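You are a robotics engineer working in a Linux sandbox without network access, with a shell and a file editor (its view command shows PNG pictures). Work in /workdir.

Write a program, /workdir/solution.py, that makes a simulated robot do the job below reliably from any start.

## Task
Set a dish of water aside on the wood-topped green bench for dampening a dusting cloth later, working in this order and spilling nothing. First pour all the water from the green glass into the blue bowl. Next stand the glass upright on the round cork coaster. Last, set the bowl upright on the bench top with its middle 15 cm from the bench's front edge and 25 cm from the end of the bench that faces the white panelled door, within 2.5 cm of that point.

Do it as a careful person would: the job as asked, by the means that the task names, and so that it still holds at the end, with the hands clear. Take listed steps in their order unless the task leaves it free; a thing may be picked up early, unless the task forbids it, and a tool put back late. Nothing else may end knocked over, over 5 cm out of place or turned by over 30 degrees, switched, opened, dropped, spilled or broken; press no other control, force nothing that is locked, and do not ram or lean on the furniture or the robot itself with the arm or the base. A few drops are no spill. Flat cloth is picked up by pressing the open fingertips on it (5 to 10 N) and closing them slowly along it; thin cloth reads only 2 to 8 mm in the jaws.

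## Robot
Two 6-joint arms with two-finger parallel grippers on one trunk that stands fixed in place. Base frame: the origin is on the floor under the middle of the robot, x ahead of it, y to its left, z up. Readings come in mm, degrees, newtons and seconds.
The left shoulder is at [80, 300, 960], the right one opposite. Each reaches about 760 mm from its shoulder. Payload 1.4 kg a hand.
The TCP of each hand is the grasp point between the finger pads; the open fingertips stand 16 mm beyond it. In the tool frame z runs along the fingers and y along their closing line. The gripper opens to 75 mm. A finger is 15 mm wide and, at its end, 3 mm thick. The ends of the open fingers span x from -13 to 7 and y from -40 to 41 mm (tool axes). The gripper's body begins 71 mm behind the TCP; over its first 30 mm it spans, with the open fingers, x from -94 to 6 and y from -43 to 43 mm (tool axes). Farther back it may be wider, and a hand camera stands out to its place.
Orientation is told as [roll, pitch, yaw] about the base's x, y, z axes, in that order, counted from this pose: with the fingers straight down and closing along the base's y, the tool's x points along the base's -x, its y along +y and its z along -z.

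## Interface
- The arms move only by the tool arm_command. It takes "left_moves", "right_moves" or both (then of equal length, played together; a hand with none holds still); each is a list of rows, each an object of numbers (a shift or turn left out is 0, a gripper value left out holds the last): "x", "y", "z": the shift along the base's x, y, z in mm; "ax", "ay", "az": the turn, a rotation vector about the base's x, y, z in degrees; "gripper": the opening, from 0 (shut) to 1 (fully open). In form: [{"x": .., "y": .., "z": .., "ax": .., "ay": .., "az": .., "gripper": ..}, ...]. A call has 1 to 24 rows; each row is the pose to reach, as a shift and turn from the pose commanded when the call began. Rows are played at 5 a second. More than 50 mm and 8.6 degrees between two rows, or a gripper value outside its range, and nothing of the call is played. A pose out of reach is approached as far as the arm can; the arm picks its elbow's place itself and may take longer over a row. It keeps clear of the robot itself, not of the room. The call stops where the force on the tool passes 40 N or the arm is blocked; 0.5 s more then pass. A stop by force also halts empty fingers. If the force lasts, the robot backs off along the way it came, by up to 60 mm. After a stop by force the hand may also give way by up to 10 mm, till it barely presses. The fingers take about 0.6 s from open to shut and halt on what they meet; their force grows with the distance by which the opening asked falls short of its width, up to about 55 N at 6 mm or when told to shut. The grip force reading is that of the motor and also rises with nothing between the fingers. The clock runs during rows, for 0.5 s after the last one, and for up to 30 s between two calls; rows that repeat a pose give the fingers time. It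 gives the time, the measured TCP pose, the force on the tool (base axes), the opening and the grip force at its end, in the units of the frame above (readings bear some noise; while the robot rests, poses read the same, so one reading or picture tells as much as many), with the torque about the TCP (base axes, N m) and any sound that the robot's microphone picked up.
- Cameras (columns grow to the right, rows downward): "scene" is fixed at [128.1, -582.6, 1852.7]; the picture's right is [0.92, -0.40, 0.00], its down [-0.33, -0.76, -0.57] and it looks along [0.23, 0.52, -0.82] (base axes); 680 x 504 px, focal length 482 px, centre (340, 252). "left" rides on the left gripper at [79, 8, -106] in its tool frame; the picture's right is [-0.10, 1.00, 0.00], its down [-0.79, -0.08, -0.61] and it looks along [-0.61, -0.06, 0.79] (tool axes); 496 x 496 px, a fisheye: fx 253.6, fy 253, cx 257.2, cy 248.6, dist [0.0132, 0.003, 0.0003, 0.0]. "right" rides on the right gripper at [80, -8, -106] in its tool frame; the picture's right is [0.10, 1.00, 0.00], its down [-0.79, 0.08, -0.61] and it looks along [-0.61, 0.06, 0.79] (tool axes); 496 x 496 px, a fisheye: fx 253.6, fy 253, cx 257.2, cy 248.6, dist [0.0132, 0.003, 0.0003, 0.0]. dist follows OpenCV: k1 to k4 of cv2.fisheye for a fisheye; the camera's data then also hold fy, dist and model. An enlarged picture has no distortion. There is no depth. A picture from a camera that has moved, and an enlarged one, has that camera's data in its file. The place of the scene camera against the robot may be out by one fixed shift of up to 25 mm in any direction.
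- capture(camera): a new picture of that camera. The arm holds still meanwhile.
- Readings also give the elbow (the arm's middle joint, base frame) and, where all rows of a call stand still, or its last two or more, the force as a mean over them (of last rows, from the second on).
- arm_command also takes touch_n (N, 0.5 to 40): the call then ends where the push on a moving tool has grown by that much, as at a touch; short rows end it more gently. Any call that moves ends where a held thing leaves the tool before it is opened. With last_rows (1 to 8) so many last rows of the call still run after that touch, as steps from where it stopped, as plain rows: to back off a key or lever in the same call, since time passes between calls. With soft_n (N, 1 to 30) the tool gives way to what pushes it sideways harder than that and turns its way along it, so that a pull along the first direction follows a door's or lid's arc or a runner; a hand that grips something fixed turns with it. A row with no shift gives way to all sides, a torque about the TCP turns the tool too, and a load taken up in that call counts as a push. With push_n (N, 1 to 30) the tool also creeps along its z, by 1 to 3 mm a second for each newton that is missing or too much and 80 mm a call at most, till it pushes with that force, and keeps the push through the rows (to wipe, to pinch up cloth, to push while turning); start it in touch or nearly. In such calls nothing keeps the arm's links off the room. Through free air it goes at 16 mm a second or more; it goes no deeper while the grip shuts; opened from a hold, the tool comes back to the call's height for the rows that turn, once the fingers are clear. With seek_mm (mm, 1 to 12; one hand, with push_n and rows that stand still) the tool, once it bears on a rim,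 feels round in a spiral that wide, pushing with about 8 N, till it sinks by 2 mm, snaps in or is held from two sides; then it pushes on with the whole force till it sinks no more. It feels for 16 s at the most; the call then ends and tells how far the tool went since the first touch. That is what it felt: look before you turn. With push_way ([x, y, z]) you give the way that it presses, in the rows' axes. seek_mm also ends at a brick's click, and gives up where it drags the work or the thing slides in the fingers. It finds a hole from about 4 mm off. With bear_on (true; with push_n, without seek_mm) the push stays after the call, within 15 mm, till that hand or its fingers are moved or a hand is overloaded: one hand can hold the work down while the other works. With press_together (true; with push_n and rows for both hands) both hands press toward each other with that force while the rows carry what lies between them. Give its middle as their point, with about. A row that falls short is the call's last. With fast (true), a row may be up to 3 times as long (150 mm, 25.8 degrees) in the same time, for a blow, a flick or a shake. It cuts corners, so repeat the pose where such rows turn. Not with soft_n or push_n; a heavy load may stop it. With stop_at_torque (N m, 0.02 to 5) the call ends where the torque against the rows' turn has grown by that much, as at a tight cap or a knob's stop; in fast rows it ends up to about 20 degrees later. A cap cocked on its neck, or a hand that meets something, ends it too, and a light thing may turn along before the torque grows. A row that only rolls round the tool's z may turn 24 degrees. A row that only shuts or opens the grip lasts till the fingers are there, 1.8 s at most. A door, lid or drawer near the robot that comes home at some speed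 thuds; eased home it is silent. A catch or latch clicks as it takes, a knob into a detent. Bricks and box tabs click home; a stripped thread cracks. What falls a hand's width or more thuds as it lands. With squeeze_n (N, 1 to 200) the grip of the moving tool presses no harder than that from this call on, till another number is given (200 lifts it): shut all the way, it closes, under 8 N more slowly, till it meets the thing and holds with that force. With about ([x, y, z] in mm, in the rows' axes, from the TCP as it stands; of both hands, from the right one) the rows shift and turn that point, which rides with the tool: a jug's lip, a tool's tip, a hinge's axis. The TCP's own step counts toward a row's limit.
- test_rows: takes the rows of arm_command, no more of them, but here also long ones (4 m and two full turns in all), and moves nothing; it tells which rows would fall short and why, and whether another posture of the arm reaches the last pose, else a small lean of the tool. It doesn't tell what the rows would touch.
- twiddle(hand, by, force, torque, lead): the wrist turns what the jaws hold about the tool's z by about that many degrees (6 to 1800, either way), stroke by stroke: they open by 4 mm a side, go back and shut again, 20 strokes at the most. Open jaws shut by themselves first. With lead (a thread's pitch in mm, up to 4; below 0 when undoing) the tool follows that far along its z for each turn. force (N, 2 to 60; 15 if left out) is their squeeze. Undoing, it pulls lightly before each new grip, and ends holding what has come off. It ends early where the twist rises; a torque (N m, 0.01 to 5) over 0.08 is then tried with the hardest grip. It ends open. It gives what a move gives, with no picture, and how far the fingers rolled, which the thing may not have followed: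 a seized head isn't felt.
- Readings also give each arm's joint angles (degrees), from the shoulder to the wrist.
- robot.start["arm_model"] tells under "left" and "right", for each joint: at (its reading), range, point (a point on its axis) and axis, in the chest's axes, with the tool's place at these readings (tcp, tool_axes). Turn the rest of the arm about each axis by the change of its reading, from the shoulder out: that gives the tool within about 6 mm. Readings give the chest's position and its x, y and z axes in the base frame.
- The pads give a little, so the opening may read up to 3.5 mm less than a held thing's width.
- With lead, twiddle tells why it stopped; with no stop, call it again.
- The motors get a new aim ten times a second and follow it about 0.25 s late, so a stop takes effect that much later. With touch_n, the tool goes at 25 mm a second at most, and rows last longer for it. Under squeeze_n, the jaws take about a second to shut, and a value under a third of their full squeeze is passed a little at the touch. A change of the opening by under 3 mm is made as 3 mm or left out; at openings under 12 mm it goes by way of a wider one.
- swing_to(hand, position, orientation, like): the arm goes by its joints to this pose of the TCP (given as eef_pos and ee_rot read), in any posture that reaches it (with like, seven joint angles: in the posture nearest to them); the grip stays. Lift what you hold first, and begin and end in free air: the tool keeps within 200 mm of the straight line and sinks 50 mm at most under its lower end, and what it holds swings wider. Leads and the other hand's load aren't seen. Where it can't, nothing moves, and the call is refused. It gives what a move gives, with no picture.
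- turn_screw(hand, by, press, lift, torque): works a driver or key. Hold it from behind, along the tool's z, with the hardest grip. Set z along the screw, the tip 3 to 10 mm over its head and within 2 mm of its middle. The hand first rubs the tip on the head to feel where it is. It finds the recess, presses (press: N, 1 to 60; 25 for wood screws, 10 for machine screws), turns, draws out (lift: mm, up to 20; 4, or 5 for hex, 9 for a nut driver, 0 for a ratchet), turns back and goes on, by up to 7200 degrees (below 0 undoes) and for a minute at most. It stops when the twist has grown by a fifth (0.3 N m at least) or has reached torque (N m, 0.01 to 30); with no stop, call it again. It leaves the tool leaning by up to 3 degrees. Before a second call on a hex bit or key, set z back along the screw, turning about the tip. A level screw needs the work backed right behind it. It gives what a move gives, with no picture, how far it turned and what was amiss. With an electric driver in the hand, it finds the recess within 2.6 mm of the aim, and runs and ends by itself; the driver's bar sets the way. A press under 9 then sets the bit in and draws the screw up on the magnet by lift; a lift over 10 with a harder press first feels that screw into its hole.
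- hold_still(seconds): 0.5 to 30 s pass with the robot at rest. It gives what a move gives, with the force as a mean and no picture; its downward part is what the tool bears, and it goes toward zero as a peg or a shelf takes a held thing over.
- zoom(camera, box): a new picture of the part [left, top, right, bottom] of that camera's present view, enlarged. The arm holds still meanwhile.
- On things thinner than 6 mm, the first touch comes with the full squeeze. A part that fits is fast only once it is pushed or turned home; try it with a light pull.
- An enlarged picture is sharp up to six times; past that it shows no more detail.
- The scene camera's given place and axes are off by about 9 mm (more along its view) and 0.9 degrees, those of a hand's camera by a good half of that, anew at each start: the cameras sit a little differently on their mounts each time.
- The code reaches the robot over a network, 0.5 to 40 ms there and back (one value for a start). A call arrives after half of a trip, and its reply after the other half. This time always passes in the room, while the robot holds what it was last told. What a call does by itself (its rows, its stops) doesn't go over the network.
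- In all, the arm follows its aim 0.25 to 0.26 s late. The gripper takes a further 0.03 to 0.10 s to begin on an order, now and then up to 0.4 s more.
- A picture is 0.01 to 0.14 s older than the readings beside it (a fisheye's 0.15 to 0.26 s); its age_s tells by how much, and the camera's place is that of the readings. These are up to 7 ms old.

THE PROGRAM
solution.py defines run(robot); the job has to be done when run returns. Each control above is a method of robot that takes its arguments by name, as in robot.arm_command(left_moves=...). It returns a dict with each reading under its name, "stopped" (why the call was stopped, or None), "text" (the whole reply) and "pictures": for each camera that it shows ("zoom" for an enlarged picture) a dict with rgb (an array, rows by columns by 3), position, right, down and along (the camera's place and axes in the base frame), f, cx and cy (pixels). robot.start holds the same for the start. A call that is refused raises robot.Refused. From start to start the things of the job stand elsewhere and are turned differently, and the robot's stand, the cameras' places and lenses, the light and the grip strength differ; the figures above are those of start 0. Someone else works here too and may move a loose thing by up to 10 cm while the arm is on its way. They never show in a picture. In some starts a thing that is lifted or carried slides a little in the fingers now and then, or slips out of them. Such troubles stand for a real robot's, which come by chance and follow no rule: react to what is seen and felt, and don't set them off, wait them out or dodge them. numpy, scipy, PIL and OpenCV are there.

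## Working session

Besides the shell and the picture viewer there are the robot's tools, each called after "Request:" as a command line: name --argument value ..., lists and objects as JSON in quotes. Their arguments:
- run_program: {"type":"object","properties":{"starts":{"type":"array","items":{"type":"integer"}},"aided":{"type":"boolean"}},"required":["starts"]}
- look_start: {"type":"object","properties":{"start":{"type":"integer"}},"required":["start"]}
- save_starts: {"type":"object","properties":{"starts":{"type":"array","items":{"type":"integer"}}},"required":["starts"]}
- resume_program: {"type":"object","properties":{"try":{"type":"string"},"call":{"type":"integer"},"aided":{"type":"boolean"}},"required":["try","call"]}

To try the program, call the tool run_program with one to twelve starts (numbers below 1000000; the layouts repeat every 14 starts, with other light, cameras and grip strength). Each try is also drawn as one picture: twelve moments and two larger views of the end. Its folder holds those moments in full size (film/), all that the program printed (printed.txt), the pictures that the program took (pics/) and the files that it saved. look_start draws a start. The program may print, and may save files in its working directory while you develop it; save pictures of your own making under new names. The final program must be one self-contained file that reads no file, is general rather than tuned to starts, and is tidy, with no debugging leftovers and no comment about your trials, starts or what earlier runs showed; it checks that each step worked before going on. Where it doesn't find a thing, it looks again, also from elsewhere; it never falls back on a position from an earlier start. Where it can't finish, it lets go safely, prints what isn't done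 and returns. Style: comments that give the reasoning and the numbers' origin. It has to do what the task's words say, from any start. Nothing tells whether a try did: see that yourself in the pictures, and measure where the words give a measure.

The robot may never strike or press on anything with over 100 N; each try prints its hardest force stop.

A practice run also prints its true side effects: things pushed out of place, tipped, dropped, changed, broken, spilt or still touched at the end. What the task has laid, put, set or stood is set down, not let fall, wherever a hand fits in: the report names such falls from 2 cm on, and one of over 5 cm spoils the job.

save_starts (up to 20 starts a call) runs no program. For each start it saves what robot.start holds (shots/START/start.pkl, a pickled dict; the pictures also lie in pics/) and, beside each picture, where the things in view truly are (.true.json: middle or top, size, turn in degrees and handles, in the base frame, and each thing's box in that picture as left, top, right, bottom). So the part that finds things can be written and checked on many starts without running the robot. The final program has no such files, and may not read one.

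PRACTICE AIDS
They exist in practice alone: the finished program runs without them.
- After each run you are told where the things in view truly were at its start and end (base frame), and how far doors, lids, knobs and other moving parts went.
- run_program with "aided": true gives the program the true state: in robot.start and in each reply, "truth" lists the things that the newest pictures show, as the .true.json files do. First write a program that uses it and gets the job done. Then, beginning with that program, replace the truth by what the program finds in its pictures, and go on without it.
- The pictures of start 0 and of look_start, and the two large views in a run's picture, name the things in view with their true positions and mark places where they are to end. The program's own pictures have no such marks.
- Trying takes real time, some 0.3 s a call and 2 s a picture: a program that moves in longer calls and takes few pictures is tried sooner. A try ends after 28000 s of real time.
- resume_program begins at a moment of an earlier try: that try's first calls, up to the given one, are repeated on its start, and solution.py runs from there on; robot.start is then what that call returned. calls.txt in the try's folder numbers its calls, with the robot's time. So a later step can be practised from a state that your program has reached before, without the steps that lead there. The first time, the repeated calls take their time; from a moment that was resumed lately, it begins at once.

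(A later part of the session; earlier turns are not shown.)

```bash
cd /workdir && sed -n 330,582p src/c_sight.py
```

```text
        self.fit(view, [], prior)
        if not self.end_known and self.find_bench_edge(view, 1):
            self.end_known = True
            prior.mean[prior.index["bench"][1]] = self.numbers("bench")[1]
        new = [thing for thing in self.things if not thing.known]
        found = [thing for thing in self.things if self.search(view, thing, prior)]

        def loosened(things):
            belief = prior.copy()
            for thing in things:
                belief.blur(thing.name, 4 * self.slips(thing) if thing.holder else STANDING_MOVED)
            return belief

        while True:
            # Every thing is first fitted as if it had been moved, so that a move cannot mislead the
            # fit. Then only those count as moved that the picture cannot be explained without:
            # chance lowers the misfit by 15 less than once in a hundred times.
            measured, support = self.fit(view, found, loosened(found))
            moved = [thing for thing in found if thing in new]
            while len(moved) < len(found):
                misfit = {thing: loosened(moved + [thing]).given(*measured)[1] for thing in found if thing not in moved}
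                suspect = min(misfit, key=misfit.get)
                if loosened(moved).given(*measured)[1] - misfit[suspect] < 15:
                    break
                moved.append(suspect)
            self.stats = support, list(moved)  #DEV
            # A new place is believed only where half the outline lies on the picture's edges; of a
            # held thing, the hand hides much.
            doubtful = [thing for thing in moved if support[thing] < (0.3 if thing.holder else 0.5)]
            if not doubtful:
                break
            for thing in doubtful:
                found.remove(thing)
                thing.known = thing not in new
        self.belief = loosened(moved).given(*measured)[0]
        self.fit(view, found, loosened(moved), slacks=[0])
        for thing in found:
            thing.seen = True
            if not (thing.holder or thing.flat):
                self.belief.mean[self.belief.index[thing.name][:3]] = self.ground(self.foot(thing))

    def find_bench_edge(self, view, which):
        """Scan for the front edge (0) or the end (1): the line with wood on its inner side only."""
        shifts = np.arange(-300, 300, 5.0)[:, None]
        along = np.arange(30, (WORK_LENGTH, BENCH_DEPTH - 100)[which], 10.0)
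        depths, sides = self.depths(view), []
        for inward in (15, -20):
            place = (shifts + inward, along)
            rays = self.rays(view, self.on_bench(*np.broadcast_arrays(*(place[::-1] if which else place))))
            sides.append(np.where(view.sample(depths, rays) > norm(rays), view.sample(view.maps["bench"], rays), np.nan))
        # The arms may hide most of it, but the 150 mm asked for are more than a thing is wide.
        steps = sides[0] - sides[1]
        score = np.nansum(steps, 1) / np.maximum(np.isfinite(steps).sum(1), 30)
        if score.max() < 0.5:
            return False
        numbers = self.numbers("bench")
        numbers[which] += shifts[score > 0.9 * score.max()].mean()
        self.belief.mean[self.belief.index["bench"]] = numbers
        return True

    def depths(self, view, but=None):
        """For each pixel, how far away the robot or a thing other than but hides what lies behind."""
        outlines = []
        for arm in self.arms.values():
            middles, radii = Posture(arm.side, arm.q + self.numbers(arm.name)[:6], self.numbers(arm.name)[6:]).balls(arm.width)
            own = arm.name == view.camera
            rays, radii = self.rays(view, middles[:GRIPPER_BALLS if own else None]), radii[:GRIPPER_BALLS if own else None]
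            ahead = unit(rays)[:, None]
            side = unit(np.cross(ahead, [0.1, 1, 0]))
            rims = circle(12)[:, :1] * side + circle(12)[:, 1:2] * np.cross(ahead, side)
            outlines += zip(norm(rays) * (not own), rays[:, None] + rims * (radii[:, None, None] + 3 * (not own)))
        for thing in self.things:
            if thing.known and thing is not but and not thing.flat:
                rays = self.rays(view, placed(*self.frame(thing), thing.surface(16) * [1.08, 1.08, 1.03]))
                outlines.append((norm(rays.mean(0)), rays))
        if but is self.bowl and not but.holder:  # the press is as blue, so what lies before it is left out too
            for low, high in PRESS[1:]:
                points = grid(*np.linspace(low - 15, high + 15, 4).T)
                outlines.append((0, self.rays(view, placed(*self.frame("bench"), points))))
        depths = np.full(view.colour.shape[:2], 1e4, np.float32)
        for depth, rays in sorted(outlines, key=lambda outline: -outline[0]):
            if unit(rays)[:, 2].min() > -0.2:
                cv2.fillConvexPoly(depths, cv2.convexHull(view.pixels(rays).round().astype(np.int32)), depth)
        return depths

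    def likeness(self, view, thing, feet, depths):
        """For each place, the step in the thing's colour across its outline, and the share of it in view."""
        eye = self.camera(view)[0]
        points, out = thing.rim_points(feet, eye)
        distance = norm(feet + thing.height / 2 * UP - eye)[:, None]

        def colour(outward):
            rays = self.rays(view, points + outward * out)
            return np.where(view.sample(depths, rays) > distance, view.sample(view.maps[thing.name], rays), np.nan)

        # Inside it is tried at two depths, since one may fall on a stripe or a highlight.
        steps = np.clip(colour(-4) - colour(4) if thing.flat else np.fmax(colour(-6), colour(-17)) - colour(8), -1, 1)
        share = np.isfinite(steps).mean(1)
        # A small visible part proves little, however well it fits.
        return np.nansum(steps, 1) / steps.shape[1] / np.maximum(share, 0.8 if thing.flat else 0.6), share

    def search(self, view, thing, prior):
        """Try the thing at all places where it may be by now, and start its fit from the best."""
        if thing.holder:
            if thing.holder.name == view.camera:
                self.search_in_hand(view, thing, prior)
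            return True
        foot, eye = self.foot(thing), self.camera(view)[0]
        if thing.known and norm(eye - foot) > 300 + 1.5 * (eye - foot)[2]:
            return False  # from low down and far off, a pixel's error would pass for a move
        if thing is self.can and eye[2] < BENCH_HEIGHT + thing.height + 30:
            return False  # its grey top doesn't show against the walls
        pitch = 4 if thing.flat else 8
        if thing.known:  # someone may move it by 100 mm, and the view may be off by some more
            offsets = grid(*[np.arange(-128, 129, pitch)] * 2)
            feet = foot + np.pad(offsets[norm(offsets) <= 128], ((0, 0), (0, 1)))
        else:
            feet = self.on_bench(*grid(np.arange(20, BENCH_DEPTH - 20, pitch), np.arange(20, WORK_LENGTH, pitch)).T)
        places = self.in_bench(feet)
        feet = feet[(places[:, 0] > 10) & (to_box(places, PRESS[0]) > thing.rings[0, 0] - 8)]
        if not len(feet):
            return False
        if not thing.flat:
            feet = self.ground(feet)
        depths = self.depths(view, thing)
        score, share = np.concatenate([self.likeness(view, thing, feet[k:k + 4000], depths)
                                       for k in range(0, len(feet), 4000)], 1)
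        if thing.flat:  # from low down or far off it is a mere line that the wood's grain can mimic
            steep = (eye - feet)[:, 2] / norm(eye - feet)
            clear = (steep > 0.3) & (steep * view.focus[0] * 2 * thing.radius / norm(eye - feet) > 14)
            score, share = score * clear, share * clear
        self.debug = (feet, score, share)  #DEV
        # A thing in plain view scores 0.7 to 1, chance patterns up to 0.6. At its old place less
        # will do, and the better that place fits, or the less of it shows, the more another needs.
        distance = norm(feet - foot)
        best, stay, same = np.argmax(score), np.argmax(score - 9 * (distance > 20)), np.argmin(distance)
        shown = share[same] if thing.known else 0
        thing.missed |= shown > 0.7 and score[stay] < 0.25
        if score[best] < 0.5 + 0.45 * max(score[stay] * thing.known, (1 - shown) / 2):
            best = stay
            if not thing.known or score[stay] < 0.4:
                return False
        if thing.known and score[same] > 0.88 * score[best]:
            self.belief.blur(thing.name, STANDING_FOUND / 2)
            return True
        near = (score > 0.9 * score[best]) & (norm(feet - feet[best]) < 30)
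        self.belief.reset(thing.name, np.r_[feet[near, :2].mean(0), feet[best, 2], 0, 0], STANDING_FOUND)
        if thing.known:
            prior.mean[prior.index[thing.name][2]] = feet[best, 2]
        else:
            prior.reset(thing.name, self.numbers(thing.name), STANDING_FOUND)
        thing.known = True
        return True

    def search_in_hand(self, view, thing, prior):
        """Between two flat pads a thing can slide any way along them, and swivel."""
        foot, rest = self.own_pose(thing)
        (eye, camera), (tcp, tool) = self.camera(view), self.frame(thing.holder)
        eye, camera = (eye - tcp) @ tool, tool.T @ camera
        slides, swivels = grid(np.arange(-24, 25, 4), [0], np.arange(-24, 25, 4)), np.arange(-20, 21, 4)
        slides = slides[norm(slides) < 26]
        gap, depths = STRIPE * view.focus[0] / norm(eye), self.depths(view, thing)
        scores = []
        for swivel in swivels:
            origin, axes = about(1, swivel) @ foot - eye, about(1, swivel) @ rest
            points, directions = thing.outline(-origin @ axes, 32)
            rays = unit(placed(origin + slides, axes, points)) @ camera
            middle = origin + axes[:, 2] * thing.height / 2
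            normals = outward(placed(origin, axes, points), directions @ axes.T, middle) @ camera
            offsets = view.edges(np.vstack(rays), np.tile(normals, (len(slides), 1)), np.array([6.0]), thing.tint, gap)
            hits = np.nan_to_num(np.exp(-(offsets.reshape(len(slides), -1) / 5) ** 2))
            hits[~(view.sample(depths, rays) > 0)] = 0.5  # what is out of sight speaks neither for nor against
            scores.append(hits.mean(1) - 0.002 * np.hypot(norm(slides), swivel))  # if alike, the least change wins
        swivel, slide = np.unravel_index(np.argmax(scores), np.shape(scores))
        unchanged = scores[len(swivels) // 2][len(slides) // 2]
        self.tried = slides[slide], swivels[swivel], np.max(scores), unchanged  #DEV
        if np.max(scores) < max(unchanged + 0.2, 0.5):
            return  # a smaller shift is left to the fit
        turned = about(1, swivels[swivel])
        tilt = turned @ rest[:, 2] @ thing.rest
        angles = -math.degrees(math.atan2(tilt[1], tilt[2])), math.degrees(math.asin(tilt[0]))
        for belief in (self.belief, prior):
            belief.reset(thing.name, np.r_[turned @ foot + slides[slide], angles], HELD_FOUND)
        prior.blur(thing.name, self.slips(thing))

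    def outlines(self, view, things):
        """Edges to look for: body, points and directions in its frame, a point inside it, tint."""
        eye = self.camera(view)[0]
        over = self.in_bench(eye)
        # An edge that the camera sees from outside the bench shows the slab's lower rim.
        front, end = -BENCH_SLAB * (over[0] < 0), -BENCH_SLAB * (over[1] < 0)
        first = 20 if self.end_known else 250
        lines = [((0, first, front), (0, WORK_LENGTH, front))]
        if self.end_known:
            lines.append(((20, 0, end), (BENCH_DEPTH - 100, 0, end)))
        if view.camera != "scene":  # from above, a shelf hides the back edge
            lines.append(((BENCH_DEPTH, first, 0), (BENCH_DEPTH, 900, 0)))
        for start, stop in np.array(lines, float):
            yield "bench", np.linspace(start, stop, 40), stop - start, np.array([BENCH_DEPTH / 2, 500, 0]), WOOD_TINT
        arm = self.arms.get(view.camera)
        if arm and arm.width > JAW_MM - 0.3 and not any(thing.holder for thing in self.things):
            for mirror in ([1, 1, 1], [1, -1, 1]):
                starts, stops = FINGER_EDGES[:, 0] * mirror, FINGER_EDGES[:, 1] * mirror
                yield (arm, np.linspace(starts, stops, 6).reshape(-1, 3), np.tile(stops - starts, (6, 1)),
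                       np.array([-8.0, 44, -25]) * mirror, FINGER_TINT)
        for thing in things:
            foot, axes = self.frame(thing)
            yield (thing, *thing.outline((eye - foot) @ axes), thing.rings[:, 1].mean() * UP, thing.tint)

    def fit(self, view, things, prior, slacks=(12, 8, 4, 2, 0)):
        """Pull the outlines onto the picture's edges, searching only as far as the estimate is unsure.

        Gives the measurements, and for each outline the share of it that has an edge close by.
        """
        depths = {body: self.depths(view, body) for body in ["bench"] + things}
        support = {}
        self.edges = {}  #DEV
        for slack in slacks:  # pixels by which an edge may lie off without being taken for a stray one
            mean = self.belief.mean
            variants = np.vstack([mean, mean + 1e-3 * np.eye(len(mean))])
            eyes, cameras = self.camera(view, variants)
            found = []
            for body, points, directions, inside, tint in self.outlines(view, things):
                origins, axes = self.frame(body, variants)
                origins, axes = apply(cameras.transpose(0, 2, 1), origins - eyes), cameras.transpose(0, 2, 1) @ axes
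                rays = placed(origins, axes, points)
                distance, middle, rays = norm(rays[0]), origins[0] + axes[0] @ inside, unit(rays)
                normals = outward(rays[0], directions @ axes[0].T, middle)
                slopes = np.sum((rays[1:] - rays[0]) * normals, -1).T * view.focus[0] / 1e-3
                bias = self.belief.index[body.name + " outline"] if body in things else []
                slopes[:, bias] = 1
                unsure = np.sqrt(np.sum(slopes @ self.belief.cov * slopes, 1))
                gap = STRIPE * view.focus[0] / distance.min() * (body is self.bowl)
                offsets = view.edges(rays[0], normals, np.clip(3 * unsure, 3, 40), tint, gap) - mean[bias].sum()
                use = np.isfinite(offsets)
                if not isinstance(body, Arm):
                    use &= view.sample(depths[body], rays[:1])[0] > (distance if body == "bench" else norm(middle))
                # An edge is good to half a pixel and half a millimetre, but to several near the
                # bowl's foot, where the glaze mirrors the wood. Neighbours err alike, so a whole
                # outline counts as eight points.
                rough = 0.5 + 4 * (body is self.bowl) * ramp(points[:, 2], 35, 15)
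                scatter = np.hypot(0.5, rough * view.focus[0] / distance)
                support[body] = np.mean(use & (np.abs(offsets) < 2.5 * scatter))
                scatter = np.maximum(scatter, np.minimum(unsure, slack))
                found.append(np.c_[slopes, offsets + slopes @ mean, scatter, np.full(len(use), 8 / len(use))][use])
                self.edges[len(found)] = (body, rays[0][use], normals[use], offsets[use], points[use])  #DEV
            found = np.vstack(found)
            slopes, (values, scatter, worth) = found[:, :-3], found[:, -3:].T
            for _ in range(4):  # stray edges lose their say
                weights = worth / (scatter ** 2 + (values - slopes @ self.belief.mean) ** 2 / 2)
                weights *= weights * scatter ** 2 / worth
                self.belief = prior.given(slopes, values, weights)[0]
        return (slopes, values, weights), support
```

```bash
cd /workdir && cat src/d_plan.py
```

```text
# ---------------------------------------------------------------- where the arms can go

# What is built into the room, as boxes (low corner, high corner) in the bench frame.
BENCH_BOX = np.array([(0, 0, -900), (BENCH_DEPTH, 3000, 0)])
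FIXTURES = np.array([*PRESS, [(70, 1195, 0), (560, 3000, 80)],  # the tools beyond the press
                     [(BENCH_DEPTH, -900, -900), (900, 3000, 900)]])  # the wall
TRUNK_BOX = np.array([(-200, -450, 0), (145, 450, 895)])
MAST = np.array([-30.0, 0.0, 900.0]), 45.0, 1000.0  # foot, radius, height

THINGS_HEIGHT = 140.0  # over the tallest loose thing, the glass on the coaster
CARRY_HEIGHT = 22.0  # low, so that a thing that slips comes to no harm
STANDOFF = 80.0  # the open fingertips are then 30 mm clear of the glass
SPINS = np.arange(-170.0, 180.0, 10.0)

# The pour: tilt, and the lip's distance short of the bowl's middle and its height over the bench.
# The glass keeps 13 mm off the bowl's rim, and the lip is well inside that rim from 35 degrees on,
# before even a glass filled to 25 mm under its rim runs. At 112 degrees it drains completely.
POUR = np.array([(0, 88, 153), (18, 58, 143), (35, 36, 128), (60, 28, 108), (90, 22, 96), (112, 18, 96)], float)


class Grip:
    """How a thing sits in a hand: its foot and its axes in the tool frame."""

    def __init__(self, arm, thing, foot, rest):
        self.arm, self.thing, self.foot, self.rest = arm, thing, foot, rest
        self.dip = math.degrees(math.asin(-rest[2, 2]))

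    def joints(self, feet, spin, back=0.0, tilt=np.eye(3)):
        """With the thing at feet, turned by spin and then tilted, and the tool drawn back by a shift in its frame."""
        tool = tilt @ about(2, spin) @ self.rest.T
        return self.arm.joints_for(feet + apply(tool, back - self.foot), tool)

    def pouring(self, bowl, azimuth, spin, extra, tilts):
        """Joints at these tilts of a pour toward an azimuth, extra mm higher than the lowest."""
        short, height = (np.interp(tilts, POUR[:, 0], POUR[:, k])[..., None] for k in (1, 2))
        lips = bowl - short * heading(azimuth) + (height + np.expand_dims(extra * ramp(tilts, 0, 60), -1)) * UP
        tilt = about(2, azimuth) @ about(1, tilts) @ about(2, -azimuth)
        feet = lips - apply(tilt, self.thing.radius * heading(azimuth) + self.thing.height * UP)
        return self.joints(feet, spin, tilt=tilt)

    def skin(self):
        """Points all over the thing, tool frame."""
        heights = np.linspace(*self.thing.rings[[0, -1], 1], 6)
        radii = np.interp(heights, self.thing.rings[:, 1], self.thing.rings[:, 0])
        return placed(self.foot, self.rest, np.concatenate([r * circle(12) + h * UP for r, h in zip(radii, heights)]))


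def side_grips(arm, glass):
    """The flatter the hand, the farther it reaches, but the higher it must hold to keep its camera off the bench."""
    for dip, height in ((5, 104), (10, 95), (15, 86), (22, 80), (30, 80), (40, 84), (55, 95)):
        rest = tool_axes(0, dip).T
        yield Grip(arm, glass, rest @ (-height * UP), rest)


def rim_grips(arm, bowl):
    """One finger inside and one outside, flat on the wall (which leans 16 degrees), 14 mm under the rim."""
    for dip in (80, 65, 50, 38):
        for side in (1, -1):
            rest = (about(0, -16 * side) @ tool_axes(0, dip)).T
            yield Grip(arm, bowl, rest @ -np.array([0, 59.0 * side, 49.0]), rest)


def merit_of(room, paths):
    """Room counts, the more the scarcer it is, and a wrist that is swung or rolled far counts against."""
    swing, roll = np.abs(paths[..., 4:]).max(1).T
    return 12 * np.log(np.maximum(room, 1)) - (swing / 30) ** 2 - (roll / 70) ** 2


def best(options):
    return options[0][0] if options else -np.inf


class Planner:
    """Chooses grips, pours and ways by the room that they leave."""

    def __init__(self, world):
        self.world = world
        self.random = np.random.default_rng(0)
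        self.blind = True  # till the bench has been searched, anything may stand anywhere on it

    def gaps(self, arm, q, held=None, ignore=()):
        """For each joint set, the gap in mm to each obstacle, and last to the joints' limits.

        What is flat or belongs to the robot is well known, and counts as that much farther off.
        """
        q = np.reshape(q, (-1, 6))
        limits = 4 * np.minimum(joint_room(q), 78 - np.abs(q[:, 4]))  # beyond, hand meets wrist
        able = limits > 0
        posture = arm.posture(q[able])
        middles, radii = posture.balls(JAW_MM)
        hand, upper_arm = middles[:, :HAND_BALLS], middles[:, -4:]
        own = norm(hand[:, :, None] - upper_arm[:, None]) - radii[-4:] - radii[:HAND_BALLS, None]
        gaps = [own.min(-1) + 15, to_box(hand - arm.shift, TRUNK_BOX) - radii[:HAND_BALLS] + 15,
                to_box(self.world.in_bench(middles), BENCH_BOX) - radii + 20]
        if self.blind:
            gaps.append(to_box(self.world.in_bench(middles), BENCH_BOX + THINGS_HEIGHT * UP) - radii)
        if held:
            skin = placed(posture.tcp, posture.axes, held.skin())
            middles, radii = np.concatenate([middles, skin], 1), np.r_[radii, np.zeros(skin.shape[1])]
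            gaps.append(to_box(self.world.in_bench(skin), BENCH_BOX) + 25)
            if self.world.coaster not in ignore:  # what slips over its edge would land askew
                apart = norm((posture.tcp + posture.axes @ held.foot - self.world.foot(self.world.coaster))[:, None, :2])
                gaps.append(apart - self.world.coaster.radius - held.thing.rings[0, 0] + 20)
        in_bench = self.world.in_bench(middles)
        gaps += [to_box(in_bench, box) - radii for box in FIXTURES] + [to_post(middles - arm.shift, *MAST) - radii]
        for thing in self.world.things:
            if thing.known and not thing.holder and thing not in ignore:
                gaps.append(to_post(middles, self.world.foot(thing), thing.radius, thing.height) - radii + 25 * thing.flat)
        for other in self.world.arms.values():
            if other is not arm:
                theirs, sizes = other.posture().balls(JAW_MM)
                gaps.append((cdist(middles.reshape(-1, 3), theirs) - sizes).min(1).reshape(middles.shape[:2]) - radii - 10)
        table = np.full((len(q), len(gaps) + 1), -99.0)
        table[able] = np.column_stack([gap.min(1) for gap in gaps] + [limits[able]])
        return table

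    def room(self, arm, q, held=None, ignore=()):
        """The least gap; over 50 mm, more is no better."""
        return np.minimum(self.gaps(arm, q, held, ignore).min(1), 50).reshape(np.shape(q)[:-1])

    def views(self, arm, target):
        """Joint sets, best first, that show the hand's camera a point from nearby, with the hand
        above all things, the arm out of the scene camera's lines of sight to them, and room left
        round the bowl for the other hand."""
        yaw, dip, distance = self.random.uniform((-80, 25, 280), (80, 70, 800), (1500, 3)).T
        axes = tool_axes(yaw, dip)
        q = arm.joints_for(target - distance[:, None] * axes[..., 2] - axes @ self.world.mounts[arm.name][0], axes)
        good = (self.room(arm, q) > 35) & ~self.low(arm, q)
        q, distance = q[good], distance[good]
        middles, radii = arm.posture(q).balls(JAW_MM)
        merit = -distance / 20 - (q[:, 4] / 20) ** 2
        merit -= 40 * ramp((norm(middles - self.world.foot(self.world.bowl) - 150 * UP) - radii).min(1), 300, 200)
        eye = np.array(self.world.link.robot.start["pictures"]["scene"]["position"])
        for thing in self.world.things:
            if thing.known:
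                aside = norm(np.cross(middles - eye, unit(self.world.foot(thing) - eye))) - radii
                merit -= 12 * ramp(aside.min(1), 70, 10)
        return q[np.argsort(-merit)]

    @staticmethod
    def low(arm, q):
        """Whether the hand is down among the things, where one that is moved could get in its way."""
        middles, radii = arm.posture(q).balls(JAW_MM)
        return (middles[..., 2] - radii)[..., :HAND_BALLS].min(-1) < BENCH_HEIGHT + THINGS_HEIGHT + 15

    def free_spot(self, thing, near, margin=0.0):
        """The nearest place where the thing can stand: well on the bench, and clear of the others
        or, for the glass, wholly on the coaster."""
        world = self.world
        offsets = np.pad(grid(*[np.arange(-200, 201, 5)] * 2), ((0, 0), (0, 1)))
        spots = world.ground(near + offsets[np.argsort(norm(offsets))])
        base = thing.rings[0, 0]
        free = world.in_bench(spots)[:, :2].min(1) > base + 10 + margin / 2
        for other in world.things:
            if other.known and other is not thing:
                apart = norm((spots - world.foot(other))[:, :2]) - other.radius - margin * (not other.flat)
                if other.flat:
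                    free &= (apart > base + 3) | (apart < -base) & (thing is world.glass)
                else:
                    free &= apart > thing.radius + 5
        return spots[np.argmax(free)]

    def stands(self, grip, foot):
        """Ways to take or leave the thing at foot, best first: (merit, spin, way out in the tool frame)."""
        spins, steep = grid(SPINS, [angle for angle in (0, 30, 55) if grip.dip + angle < 90]).T
        ways = -about(1, steep)[..., 2]
        q = grip.joints(foot, spins[:, None], np.linspace(0, STANDOFF, 4)[:, None] * ways[:, None])
        lifted = grip.joints(foot + CARRY_HEIGHT * UP, spins)
        room = np.minimum(self.room(grip.arm, q, ignore=[grip.thing]).min(1),
                          self.room(grip.arm, lifted, grip, [grip.thing, self.world.coaster]) + 10)
        merit = merit_of(room, q) - 0.05 * steep - 0.01 * np.abs(q[:, 0] - grip.arm.q).max(1)
        return [(merit[k], spins[k], ways[k]) for k in np.argsort(-merit) if room[k] > 4]

    def places(self, grip, goal):
        """As stands, with a shift added: at the end of the arm's reach, up to 18 mm short of goal will do."""
        options = []
        for short in (0, 6, 12, 18):
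            aside = -short * heading(azimuth_of(goal - grip.arm.posture().shoulder))
            options += [(merit - short, spin, way, aside) for merit, spin, way in self.stands(grip, goal + aside)[:2]]
        return sorted(options, key=lambda option: -option[0])

    def approach(self, arm, thing, later_merit):
        """The grip that also suits what is to follow, with its spin, its way out and a route; or None."""
        foot, options = self.world.foot(thing), []
        for grip in (side_grips if thing is self.world.glass else rim_grips)(arm, thing):
            stands = self.stands(grip, foot)[:3]
            later = later_merit(grip) if stands else -np.inf
            options += [(merit + later, grip, spin, way) for merit, spin, way in stands if later > -np.inf]
        for _, grip, spin, way in sorted(options, key=lambda option: -option[0])[:8]:
            legs = self.free_route(arm, grip.joints(foot, spin, STANDOFF * way))
            if legs:
                return grip, spin, way, legs
        return None

    def pours(self, grip):
        """Ways to pour, best first: (merit, azimuth, spin, extra height). The hand stays beside the stream."""
        if grip.dip > 50:
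            return []  # the lower finger would lie in it
        spins, across, extra = grid(SPINS[::2], (-90, -75, -60, -45, 45, 60, 75, 90), (0, 10, 20)).T
        azimuths, bowl = spins - across, self.world.foot(self.world.bowl)
        q = grip.pouring(bowl, azimuths[:, None], spins[:, None], extra[:, None], np.linspace(0, POUR[-1, 0], 8))
        able = joint_room(q).min(1) > 3
        q, azimuths, spins, extra = q[able], azimuths[able], spins[able], extra[able]
        # The glass's own way past the bowl is set by POUR.
        room = np.minimum(self.room(grip.arm, q, ignore=[grip.thing]),
                          self.room(grip.arm, q, grip, [grip.thing, self.world.bowl])).min(1)
        far = norm(bowl - 120 * heading(azimuths) - self.world.foot(grip.thing))
        merit = merit_of(room, q) - 0.3 * extra - 0.015 * far
        return [(merit[k], azimuths[k], spins[k], extra[k]) for k in np.argsort(-merit) if room[k] > 10]

    def route(self, arm, start, goal, stops, joints_of, held=None):
        """Shortest clear way from start to goal by way of any of the stops, as joint paths, one a leg.

        Legs are checked only once the shortest way uses them. Near its ends a way may have as
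        little room as these have. None if there is no way.
        """
        states = np.vstack([start, goal, stops])
        q = joints_of(states)
        gaps, posture = self.gaps(arm, q, held), arm.posture(q)
        marks = np.hstack([posture.tcp, posture.wrist / 2, posture.axes[..., 0] * 80])
        if gaps[1, -1] <= 0:
            return None

        def leg(a, b, margin):
            path = joints_of(np.linspace(states[a], states[b], int(norm(marks[a] - marks[b]) / 12) + 3))
            tcp = arm.posture(path).tcp
            need = np.minimum(*[gaps[end] - 3 + 0.15 * norm(tcp - posture.tcp[end])[:, None] for end in (0, 1)])
            return path if np.all(self.gaps(arm, path, held) >= np.minimum(need, margin)) else None

        for margin in (35, 20, 10):
            usable = (gaps.min(1) >= margin) | (np.arange(len(states)) < 2)
            cost = np.where(usable & usable[:, None], cdist(marks, marks) + 50, np.inf)  # a stop costs 50 mm
            legs = {}
            for _ in range(300):
                distances, before = dijkstra(cost, indices=0, return_predecessors=True)
                if not np.isfinite(distances[1]):
                    break
                way = [1]
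                while way[0]:
                    way.insert(0, before[way[0]])
                for a, b in zip(way, way[1:]):
                    if (a, b) not in legs:
                        legs[a, b] = leg(a, b, margin)
                    if legs[a, b] is None:
                        cost[a, b] = cost[b, a] = np.inf
                        break
                else:
                    return [legs[pair] for pair in zip(way, way[1:])]
        return None

    def free_route(self, arm, goal):
        """For the empty hand, by its joints."""
        ends = arm.posture(np.array([arm.q, goal]))
        stops = [arm.joints_for(ends.tcp + up * UP - back * ends.axes[..., 2], ends.axes)
                 for up, back in grid((0, 50, 110, 180), (0, 60))[1:]]
        stops.append(arm.q + self.random.normal((0, -15, 5, -5, 0, 0), 10, (60, 6)))  # drawn in toward the shoulder
        reach, azimuth, height, swing, dip = self.random.uniform((250, -70, 1030, -50, 0), (600, 70, 1330, 50, 80), (120, 5)).T
        tcp = np.array([60, 300 * arm.side, 0]) + reach[:, None] * heading(azimuth) + height[:, None] * UP
        stops.append(arm.joints_for(tcp, tool_axes(azimuth + swing, dip)))
        return self.route(arm, arm.q, goal, np.vstack(stops), lambda q: q)

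    def carry_route(self, grip, foot, spin):
        """For a thing held upright; the stops are (x, y, z, spin). Over things only where there is no way round."""
        here, axes = self.world.frame(grip.thing)
        ends = np.array([np.r_[here, azimuth_of(axes[:, 0])], np.r_[foot, spin]])
        for heights in ([CARRY_HEIGHT], [CARRY_HEIGHT, 100, 170]):
            stops = ends[0] + self.random.uniform(0, 1, (150, 1)) * (ends[1] - ends[0])
            stops += self.random.normal(0, (70, 70, 0, 30), (150, 4))
            stops = np.vstack([np.repeat(ends, 8, 0), stops])
            stops[:, 2] = BENCH_HEIGHT + self.random.choice(heights, len(stops))
            over_bench = self.world.in_bench(stops[:, :3])[:, :2].min(1) > grip.thing.radius
            legs = self.route(grip.arm, *ends, stops[over_bench], lambda s: grip.joints(s[:, :3], s[:, 3]), grip)
            if legs:
                return legs
        return None
```

```bash
cd /workdir && cat src/e_job.py dev/devlog.py
```

```text
# ---------------------------------------------------------------- the job

BOWL_GOAL = (150.0, 250.0)  # bench frame: from the front edge and from the end by the door
HOP = 75.0  # between two looks while a hand is down among the things
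GLASS_WEIGHT, BOWL_WEIGHT, WATER_WEIGHT = 2.6, 3.0, 0.7  # first guesses; the arm's sag corrects them


class Job:
    def __init__(self, robot):
        self.link = Link(robot)
        self.left, self.right = Arm(self.link, "left"), Arm(self.link, "right")
        self.world = World(self.link, [self.left, self.right])
        self.planner = Planner(self.world)
        self.grip = None  # how the thing in hand sat there when the present plan was made
        self.way_out = -UP  # tool frame
        self.pour_path = None  # joint sets from upright to full tilt, while the glass is tilted
        self.poured = False

    # Looking

    def watch(self, *cameras):
        """Look, and have the plan made anew if it no longer fits what is seen."""
        world = self.world
        before = {thing: world.foot(thing) for thing in world.things if thing.known}
        world.look(*cameras)
        log('look', cameras, describe(self))
        if self.grip:
            self.check_hold()
        for thing in world.things:
            if thing.lost:
                raise Changed(f"the {thing.name} is gone from its place")
            if thing.seen and not thing.holder and (thing not in before or norm(world.foot(thing) - before[thing]) > 9):
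                raise Changed(f"the {thing.name} has moved")

    def look_at(self, arm, target):
        for q in self.planner.views(arm, target)[:4]:
            legs = self.planner.free_route(arm, q)
            if legs:
                for leg in legs:
                    self.go(arm, leg)
                self.world.look("scene", arm.name)
                log('look_at', arm.name, describe(self))
                return True
        return False

    def find(self, thing):
        """Look from ever new places till the thing is seen: near where it was, then all over the bench."""
        world = self.world
        arms = [arm for arm in (self.left, self.right) if not (self.grip and self.grip.arm is arm)]
        for k, (x, y) in enumerate(np.tile(grid((150, 350), (750, 350, 1000)), (2, 1))):
            if thing.seen:
                return True
            thing.known = thing.known and k < 3
            target = world.foot(thing) if thing.known else world.on_bench(x, y)
            self.look_at(min(arms, key=lambda arm: norm(arm.posture().shoulder - target) + 300 * self.planner.random.random()), target)
        return thing.seen

    def need(self, *things):
        for thing in things:
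            if (thing.lost or not thing.known) and not self.find(thing):
                raise GiveUp(f"the {thing.name} is nowhere to be seen")

    def survey(self):
        """Find the bench and the things. Views from several postures also tell the arms' errors."""
        world = self.world
        world.look("scene")
        for arm, along in ((self.left, 900), (self.right, 100), (self.left, 500), (self.right, 500)):
            if not world.front_known:  # the arms hide its edge
                self.look_at(arm, world.on_bench(200, along))
        for arm, along in ((self.right, 350), (self.left, 800), (self.right, 100), (self.left, 450)):
            self.look_at(arm, world.on_bench(200, along))
        if not world.end_known:
            raise GiveUp("the edges of the bench are nowhere to be seen")
        self.need(world.glass, world.bowl, world.coaster)
        if not world.can.known:
            self.find(world.can)
        self.planner.blind = False
        return True

    # Moving

    def go(self, arm, path, within=8.0):
        """Move, slowly with a load or among the things, and check that the arm got there."""
        path = np.reshape(path, (-1, 6))
        if self.grip and self.grip.arm is arm:
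            arm.move(path, 13, 4)
        elif self.planner.low(arm, path).any():
            arm.move(path, 16, 5)
        else:
            arm.move(path)
        first = arm.miss(path[-1])
        if first > 35:
            raise Interrupted("the arm fell short")
        arm.settle(path[-1], within)
        log('go', arm.name, 'miss %.1f -> %.1f' % (first, arm.miss(path[-1])), 'w %.2f' % arm.weight, 'width', arm.width)

    def follow(self, arm, legs):
        """Go along a route; among the things in hops, with a look before each."""
        for path in legs:
            steps = np.r_[0, norm(np.diff(arm.posture(path).tcp, axis=0))] * self.planner.low(arm, path)
            count = math.ceil(steps.sum() / HOP)
            hops = np.ceil(np.cumsum(steps) / max(steps.sum(), 1) * count - 1e-6)
            for hop in np.split(path, np.flatnonzero(np.diff(hops[1:])) + 2):
                self.go(arm, hop)
                self.watch("scene", arm.name)

    # Holding

    def present_grip(self, thing):
        return Grip(thing.holder, thing, *self.world.own_pose(thing))

    def holding(self):
        return self.grip and self.grip.thing.fits(self.grip.arm.width)

    def check_hold(self):
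        arm, thing = self.grip.arm, self.grip.thing
        grip = self.present_grip(thing)
        if not self.holding():
            raise Interrupted(f"the {thing.name} has slipped out")
        if -grip.foot @ grip.rest[:, 2] > thing.height - 7 or abs(grip.dip - self.grip.dip) > 15:
            raise Interrupted(f"the {thing.name} has slid too far in the fingers")
        if norm(grip.foot - self.grip.foot) > 9:
            raise Changed(f"the {thing.name} has slid in the fingers")

    def take(self, thing, goal, later_merit):
        """Unless it is held already, lift the thing: if it can, with the hand that is nearer to goal.

        Gives the grip, or None if there is none that suits what is to follow.
        """
        if self.grip and self.grip.thing is not thing:
            self.recover()
        if not thing.holder:
            self.need(thing)
            arms = sorted((self.left, self.right), key=lambda arm: norm(arm.posture().shoulder - goal))
            for arm, other in (arms, arms[::-1]):
                plan = self.planner.approach(arm, thing, later_merit)
                if not plan:  # the other arm may be in the way, so it turns to its own side
                    self.look_at(other, self.world.ground(other.posture().shoulder + (350, 400 * other.side, 0)))
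                    plan = self.planner.approach(arm, thing, later_merit)
                if plan:
                    self.seize(*plan)
                    break
            else:
                return None
        self.grip = self.present_grip(thing)
        return self.grip

    def seize(self, grip, spin, way, legs):
        arm, thing = grip.arm, grip.thing
        log('take', arm.name, thing.name, 'dip %.0f spin %.0f' % (grip.dip, spin), way, len(legs))
        self.way_out = way
        self.follow(arm, legs)
        # The glass has 5 mm to spare on each side, so the aim is put right twice on the way in.
        for far, near in ((STANDOFF, 35), (35, 0)):
            path = grip.joints(self.world.foot(thing), spin, np.linspace(far, near, 5)[:, None] * way)
            if not joint_room(path).min() > 0:
                raise Changed("the grip is out of reach after all")
            self.go(arm, path[0], within=2)
            self.go(arm, path[1:], within=2)
            self.watch(arm.name)
        arm.grip(0)
        log('shut', arm.width)
        if not thing.fits(arm.width):
            raise Interrupted(f"the fingers have missed the {thing.name}")
        foot = self.world.foot(thing)
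        self.world.attach(thing, arm, spin)
        self.grip = self.present_grip(thing)
        self.lift(foot, spin)

    def lift(self, foot, spin):
        grip, arm = self.grip, self.grip.arm
        is_glass = grip.thing is self.world.glass
        weight = (GLASS_WEIGHT if is_glass else BOWL_WEIGHT) + WATER_WEIGHT * (is_glass != self.poured)
        arm.weight_at = grip.foot + 0.4 * grip.thing.height * grip.rest[:, 2]
        path = grip.joints(foot + np.linspace(0, CARRY_HEIGHT, 9)[1:, None] * UP, spin)
        arm.play(path, weight)
        first = arm.miss(path[-1])
        arm.settle(path[-1], 4)
        log('lift miss %.1f -> %.1f w %.2f' % (first, arm.miss(path[-1]), arm.weight), arm.width)
        self.watch(arm.name, "scene")

    def put_down(self, foot, spin):
        """Stand the held thing at foot, let go of it and draw the hand back."""
        grip, arm = self.grip, self.grip.arm
        height = min((self.world.foot(grip.thing) - foot)[2], 6)
        if height == 6:
            self.go(arm, grip.joints(foot + height * UP, spin), within=3)
        # The joints give by over 10 mm a newton. So with the load no longer made up for, the thing
        # surely rests on the surface, and an aim 5 mm too low presses by a mere half newton.
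        arm.play(grip.joints(foot + np.linspace(height - 1, -5, 8)[:, None] * UP, spin), weight=0)
        log('down', self.world.foot(grip.thing) - foot, arm.width)
        self.let_go(arm)

    def let_go(self, arm):
        arm.weight, arm.trim = 0.0, np.zeros(6)
        arm.play([arm.q])  # slack, so that the hand doesn't spring away
        if self.grip:
            self.world.detach(self.grip.thing)
            self.grip = None
        arm.grip(JAW_MM)
        if arm.width < JAW_MM - 3:
            raise GiveUp("the fingers don't open")
        posture = arm.posture()
        path = arm.joints_for(posture.tcp + np.linspace(0, STANDOFF, 6)[1:, None] * (posture.axes @ self.way_out), posture.axes)
        self.go(arm, path[joint_room(path) > 0])

    def stand(self, goal):
        """Carry the held thing to the place that goal(grip) names, and leave it there."""
        grip, arm = self.grip, self.grip.arm
        for _, spin, way, aside in self.planner.places(grip, goal())[:6]:
            legs = self.planner.carry_route(grip, goal() + aside + CARRY_HEIGHT * UP, spin)
            if legs:
                break
        else:
            raise Interrupted(f"held like this, the {grip.thing.name} cannot be brought to its place")
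        log('stand', grip.thing.name, 'spin', spin, way, aside, len(legs))
        self.follow(arm, legs)
        self.grip, self.way_out = self.present_grip(grip.thing), way
        self.go(arm, self.grip.joints(goal() + aside + CARRY_HEIGHT * UP, spin), within=3)
        self.put_down(goal() + aside, spin)

    def carry(self, thing, goal):
        """Take the thing and stand it at goal(); False if no hand can do both."""
        if not self.take(thing, goal(), lambda grip: best(self.planner.places(grip, goal()))):
            return False
        arm = self.grip.arm
        self.stand(goal)
        self.world.look(arm.name)
        self.look_at(arm, goal())
        log('placed', thing.name, self.world.foot(thing) - goal())
        return True

    def fetch(self, *things):
        """Bring the first of the things that is awkward to reach to where both hands have room at it."""
        middle = self.world.on_bench(120, self.world.in_bench(np.zeros(3))[1])
        for thing in things:
            spot = self.planner.free_spot(thing, middle, margin=90)
            if norm(spot - self.world.foot(thing)) > 40 and self.carry(thing, lambda: spot):
                return
        raise GiveUp(f"no hand can do that with the {things[-1].name} from where it stands")

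    def recover(self):
        """After a mishap: put down what is held at the nearest free spot, and get the hands clear."""
        world = self.world
        if self.holding():
            self.untilt()
            world.look("scene", self.grip.arm.name)
            self.grip = self.present_grip(self.grip.thing)
            foot, axes = world.frame(self.grip.thing)
            spot, spin = self.planner.free_spot(self.grip.thing, foot), azimuth_of(axes[:, 0])
            if not joint_room(self.grip.joints(spot, spin)) > 0:
                raise GiveUp(f"the {self.grip.thing.name} cannot be put down")
            if norm((spot - foot)[:2]) > 1:
                self.go(self.grip.arm, self.grip.joints(np.r_[spot[:2], max(foot[2], spot[2] + 6)], spin))
            self.put_down(spot, spin)
        self.pour_path = None
        for arm in (self.left, self.right):
            if arm.width < JAW_MM - 3 or self.grip and self.grip.arm is arm:
                self.let_go(arm)
        world.look("scene", "left", "right")
        log('recovered', describe(self))

    # The steps

    def pour(self):
        world, planner = self.world, self.planner
        if self.poured:
            return True
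        self.need(world.bowl, world.coaster)

        def later_merit(grip):  # a grip that cannot reach the coaster as well is a last resort
            return best(planner.pours(grip)) + max(best(planner.places(grip, self.on_coaster())), -60)

        grip = self.take(world.glass, self.on_coaster(), later_merit)
        if not grip:
            self.fetch(world.bowl, world.glass)
            return False
        arm = grip.arm
        for _, azimuth, spin, extra in planner.pours(grip)[:6]:
            start = arm.posture(grip.pouring(world.foot(world.bowl), azimuth, spin, extra, 0.0))
            legs = planner.carry_route(grip, start.tcp + start.axes @ grip.foot, spin)
            if legs:
                break
        else:
            raise Interrupted("held like this, the glass cannot be poured from")
        log('pour', azimuth, spin, extra, len(legs))
        self.follow(arm, legs)

        def tilted(tilts):
            return self.present_grip(world.glass).pouring(world.foot(world.bowl), azimuth, spin, extra, tilts)

        full, tilt = POUR[-1, 0], 0.0
        empty = min(arm.weight, GLASS_WEIGHT)
        self.pour_path = tilted(np.linspace(0, full, 20))
        try:
            # 3 degrees a row give a calm stream. The last look comes before any water can run.
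            arm.play(tilted(np.arange(0, 31, 3.0)))
            arm.settle(tilted(30.0), 4)
            self.watch("scene", arm.name)
            arm.play(tilted(np.arange(30, 73, 3.0)))
            log('72', arm.miss(tilted(72.0)), describe(self))
            arm.play(tilted(np.linspace(74.5, full, 16)), weight=empty)
            log('112', arm.miss(tilted(full)), describe(self))
            arm.settle(tilted(full), 6)
            self.link.call("hold_still", seconds=3)
            world.look("scene", arm.name)
            foot, axes = world.frame(world.glass)
            lip = foot + world.glass.height * axes[:, 2] - world.glass.radius * unit(UP - axes[2, 2] * axes[:, 2])
            log('poured', angle_between(axes[:, 2], UP), lip - world.foot(world.bowl), 'w', arm.weight, describe(self))
            self.poured = angle_between(axes[:, 2], UP) > 100
        except Changed:
            self.untilt()
            raise
        self.untilt()
        log('upright w', arm.weight)
        self.watch("scene", arm.name)
        return self.poured

    def untilt(self):
        """Turn the glass back upright along the way that it came."""
        if self.pour_path is not None:
            reached = np.argmin(norm(self.pour_path - self.grip.arm.q))
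            self.grip.arm.move(self.pour_path[reached::-1], 20, 6, within=4)
            self.pour_path = None

    def on_coaster(self):
        return self.world.ground(self.world.foot(self.world.coaster))

    def bowl_goal(self):
        return self.world.on_bench(*BOWL_GOAL)

    def bring(self, thing, goal, tolerance):
        """True once the thing has been seen to stand at goal(); else one try at getting it there."""
        if not thing.holder and self.find(thing) and norm((self.world.foot(thing) - goal())[:2]) < tolerance:
            return True
        if not self.carry(thing, goal):
            self.fetch(thing)
        return False

    def stand_glass(self):
        self.need(self.world.coaster)
        return self.bring(self.world.glass, self.on_coaster, 20)

    def set_bowl(self):
        """The glass is checked before and after, since it has to stay on the coaster."""
        bowl = self.world.bowl
        return (bowl.holder or self.stand_glass()) and self.bring(bowl, self.bowl_goal, 12)

    def persist(self, step):
        """Repeat a step till it reports success. Each repeat starts from what is seen then."""
        mishaps, in_order = 0, True
        for _ in range(30):
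            try:
                if not in_order:
                    self.recover()
                    in_order = True
                if step():
                    return
            except Changed as change:
                log('CHANGED', change)
            except Interrupted as mishap:
                log('INTERRUPTED', mishap)
                mishaps, in_order = mishaps + 1, False
                if mishaps > 8:
                    raise GiveUp(str(mishap))
        raise GiveUp("it did not come right in many tries")


def run(robot):
    job = Job(robot)
    steps = [("pouring the water into the bowl", job.pour),
             ("standing the glass on the coaster", job.stand_glass),
             ("setting the bowl at its place", job.set_bowl)]
    try:
        job.persist(job.survey)
        while steps:
            job.persist(steps[0][1])
            steps.pop(0)
        print("Done: the water is in the bowl, the glass on the coaster and the bowl at its place.")
    except (GiveUp, Interrupted, robot.Refused) as reason:
        print(f"Not done: {', '.join(name for name, _ in steps)}; {reason}.")
        try:
            job.recover()
        except (GiveUp, Interrupted, robot.Refused) as reason:
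            print(f"The hands could not be cleared; {reason}.")

import pickle, time
np.set_printoptions(precision=1,suppress=True,linewidth=220)
NAMES={'glass':'water glass','bowl':'stoneware bowl','can':'empty can','coaster':'cork coaster'}
TRUTH={}; CALLS=[]
def log(*a):
    print(len(CALLS)-1,*a,file=open('log.txt','a'))
    if a[0] in ('CHANGED','INTERRUPTED','STOP','placed'): print(len(CALLS)-1,*a)
def describe(job):
    w=job.world; out=''
    for t in w.things:
        if not t.known: out+=f' {t.name[:3]}?'; continue
        f,ax=w.frame(t); out+=f' {t.name[:3]}{"+" if t.seen else "!" if t.missed else "-"}'
        T=TRUTH.get(NAMES[t.name])
        if T and 'centre' in T: out+=str(f+ax[:,2]*{'glass':65,'bowl':31,'can':61,'coaster':3}[t.name]-T['centre']).replace('  ',' ').replace('[ ','[')
        else: out+=str(f.round())
        if t.holder:
            g=job.present_grip(t); out+=' H(h %.1f dip %.1f z %.1f tilt %.1f)'%(-g.foot@g.rest[:,2],g.dip,f[2]-900,angle_between(ax[:,2],UP))
    return out
class Logged:
    def __init__(s,robot):
        s._r=robot; s.start=robot.start; s.Refused=robot.Refused; s.note('start',{},robot.start)
    def note(s,name,kw,r):
        CALLS.append((name,kw,r))
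        for t in r.get('truth') or []: TRUTH[t['name']]=t
        if r.get('stopped'): log('STOP',r['stopped'])
        for l in r.get('text','').split('\n'):
            if any(k in l for k in ('sound','reach','short','thud')): log('TEXT',l[:200])
    def __getattr__(s,name):
        def f(**kw):
            r=getattr(s._r,name)(**kw); s.note(name,kw,r); return r
        return f
_run=run
def run(robot):
    L=Logged(robot); t=time.process_time()
    try: _run(L)
    finally:
        pickle.dump(CALLS,open('log.pkl','wb')); print('cpu %.0f'%(time.process_time()-t),'pictures',sum(c[0]=='capture' for c in CALLS))
```

```bash
cd /workdir && sed -n 1,200p runs/024_start214/log.txt | awk '$1>=175 && $1<=215' | cut -c1-220; grep -h "lift miss\| go " runs/023_*/log.txt | grep -v "w 0.00" | awk '{for(i=1;i<=NF;i++) if($i=="miss") print $(i+1), $(i+3)}' | python3 -c "
import sys,numpy as np
a=np.loadtxt(sys.stdin); print(len(a), np.percentile(a[:,0],[10,50,90,99,100]), np.percentile(a[:,1],[10,50,90,99,100]))"
```

```text
176 look ('scene', 'left')  gla+[-10.6 -0.6 -1.2] H(h 100.8 dip 4.4 z 162.8 tilt 1.4) bow+[-12.6 -0.4 -0. ] can+[-13.2 -2.7  0. ] coa+[-13.4 -1.9 -0.1]
177 go left miss 7.0 -> 7.0 w 2.42 width 66.0
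179 look ('scene', 'left')  gla+[-12.  1.4  0.6] H(h 100.7 dip 4.1 z 149.6 tilt 0.9) bow+[-12.6 -0.4 -0. ] can+[-13.2 -2.7 -0. ] coa+[-13.4 -1.8 -0.1]
180 go left miss 5.2 -> 5.2 w 2.42 width 66.0
182 look ('scene', 'left')  gla+[-12.1  1.  -0.8] H(h 100.8 dip 3.9 z 138.3 tilt 1.1) bow+[-12.6 -0.4 -0. ] can+[-13.2 -2.7 -0. ] coa+[-13.4 -1.8 -0.1]
183 go left miss 7.4 -> 7.4 w 2.42 width 66.0
185 look ('scene', 'left')  gla+[-12.7  0.2 -0.3] H(h 101.0 dip 4.6 z 117.8 tilt 1.7) bow+[-12.6 -0.4 -0. ] can+[-13.2 -2.6 -0. ] coa+[-13.4 -1.7 -0.1]
186 go left miss 6.4 -> 6.4 w 2.42 width 66.0
188 look ('scene', 'left')  gla+[-13.1 -0.5 -0.9] H(h 100.8 dip 4.1 z 107.1 tilt 2.3) bow+[-12.6 -0.4  0. ] can+[-13.1 -2.6 -0. ] coa+[-13.4 -1.7 -0.1]
191 go left miss 12.4 -> 0.5 w 3.10 width 66.0
193 look ('scene', 'left')  gla+[-13.3 -0.3 -1.6] H(h 100.8 dip 3.9 z 86.5 tilt 1.6) bow+[-12.6 -0.4 -0. ] can+[-13.2 -2.6  0. ] coa-[-13.4 -1.7 -0.1]
195 go left miss 9.2 -> 4.9 w 2.91 width 66.0
197 look ('scene', 'left')  gla+[-12.8 -0.4 -0.5] H(h 101.0 dip 4.0 z 72.5 tilt 2.4) bow+[-12.6 -0.4 -0. ] can+[-13.2 -2.6  0. ] coa-[-13.4 -1.7 -0.1]
198 go left miss 6.8 -> 6.8 w 2.91 width 66.0
200 look ('scene', 'left')  gla+[-13.6 -3.  -0.2] H(h 100.3 dip 2.8 z 55.8 tilt 2.1) bow+[-12.6 -0.4  0. ] can-[-13.2 -2.6  0. ] coa-[-13.4 -1.7 -0.1]
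201 go left miss 5.1 -> 5.1 w 2.91 width 66.0
203 look ('scene', 'left')  gla+[-11.9 -2.3 -12.5] H(h 100.0 dip 0.8 z 19.5 tilt 2.8) bow+[-12.6 -0.4 -0. ] can+[-13.1 -2.4 -0. ] coa+[-13.2 -1.5 -0.1]
207 go left miss 12.7 -> 6.1 w 3.54 width 66.0
208 go left miss 2.4 -> 2.4 w 3.54 width 66.0
209 down [ 1.4  0.4 -3.7] 66.0
213 go left miss 13.2 -> 3.7 w 0.00 width 75.1
215 go left miss 3.1 -> 3.1 w 0.00 width 75.1
171 [ 1.1   3.    6.7  12.46 18.6 ] [0.9  2.3  5.4  7.33 7.5 ]
```

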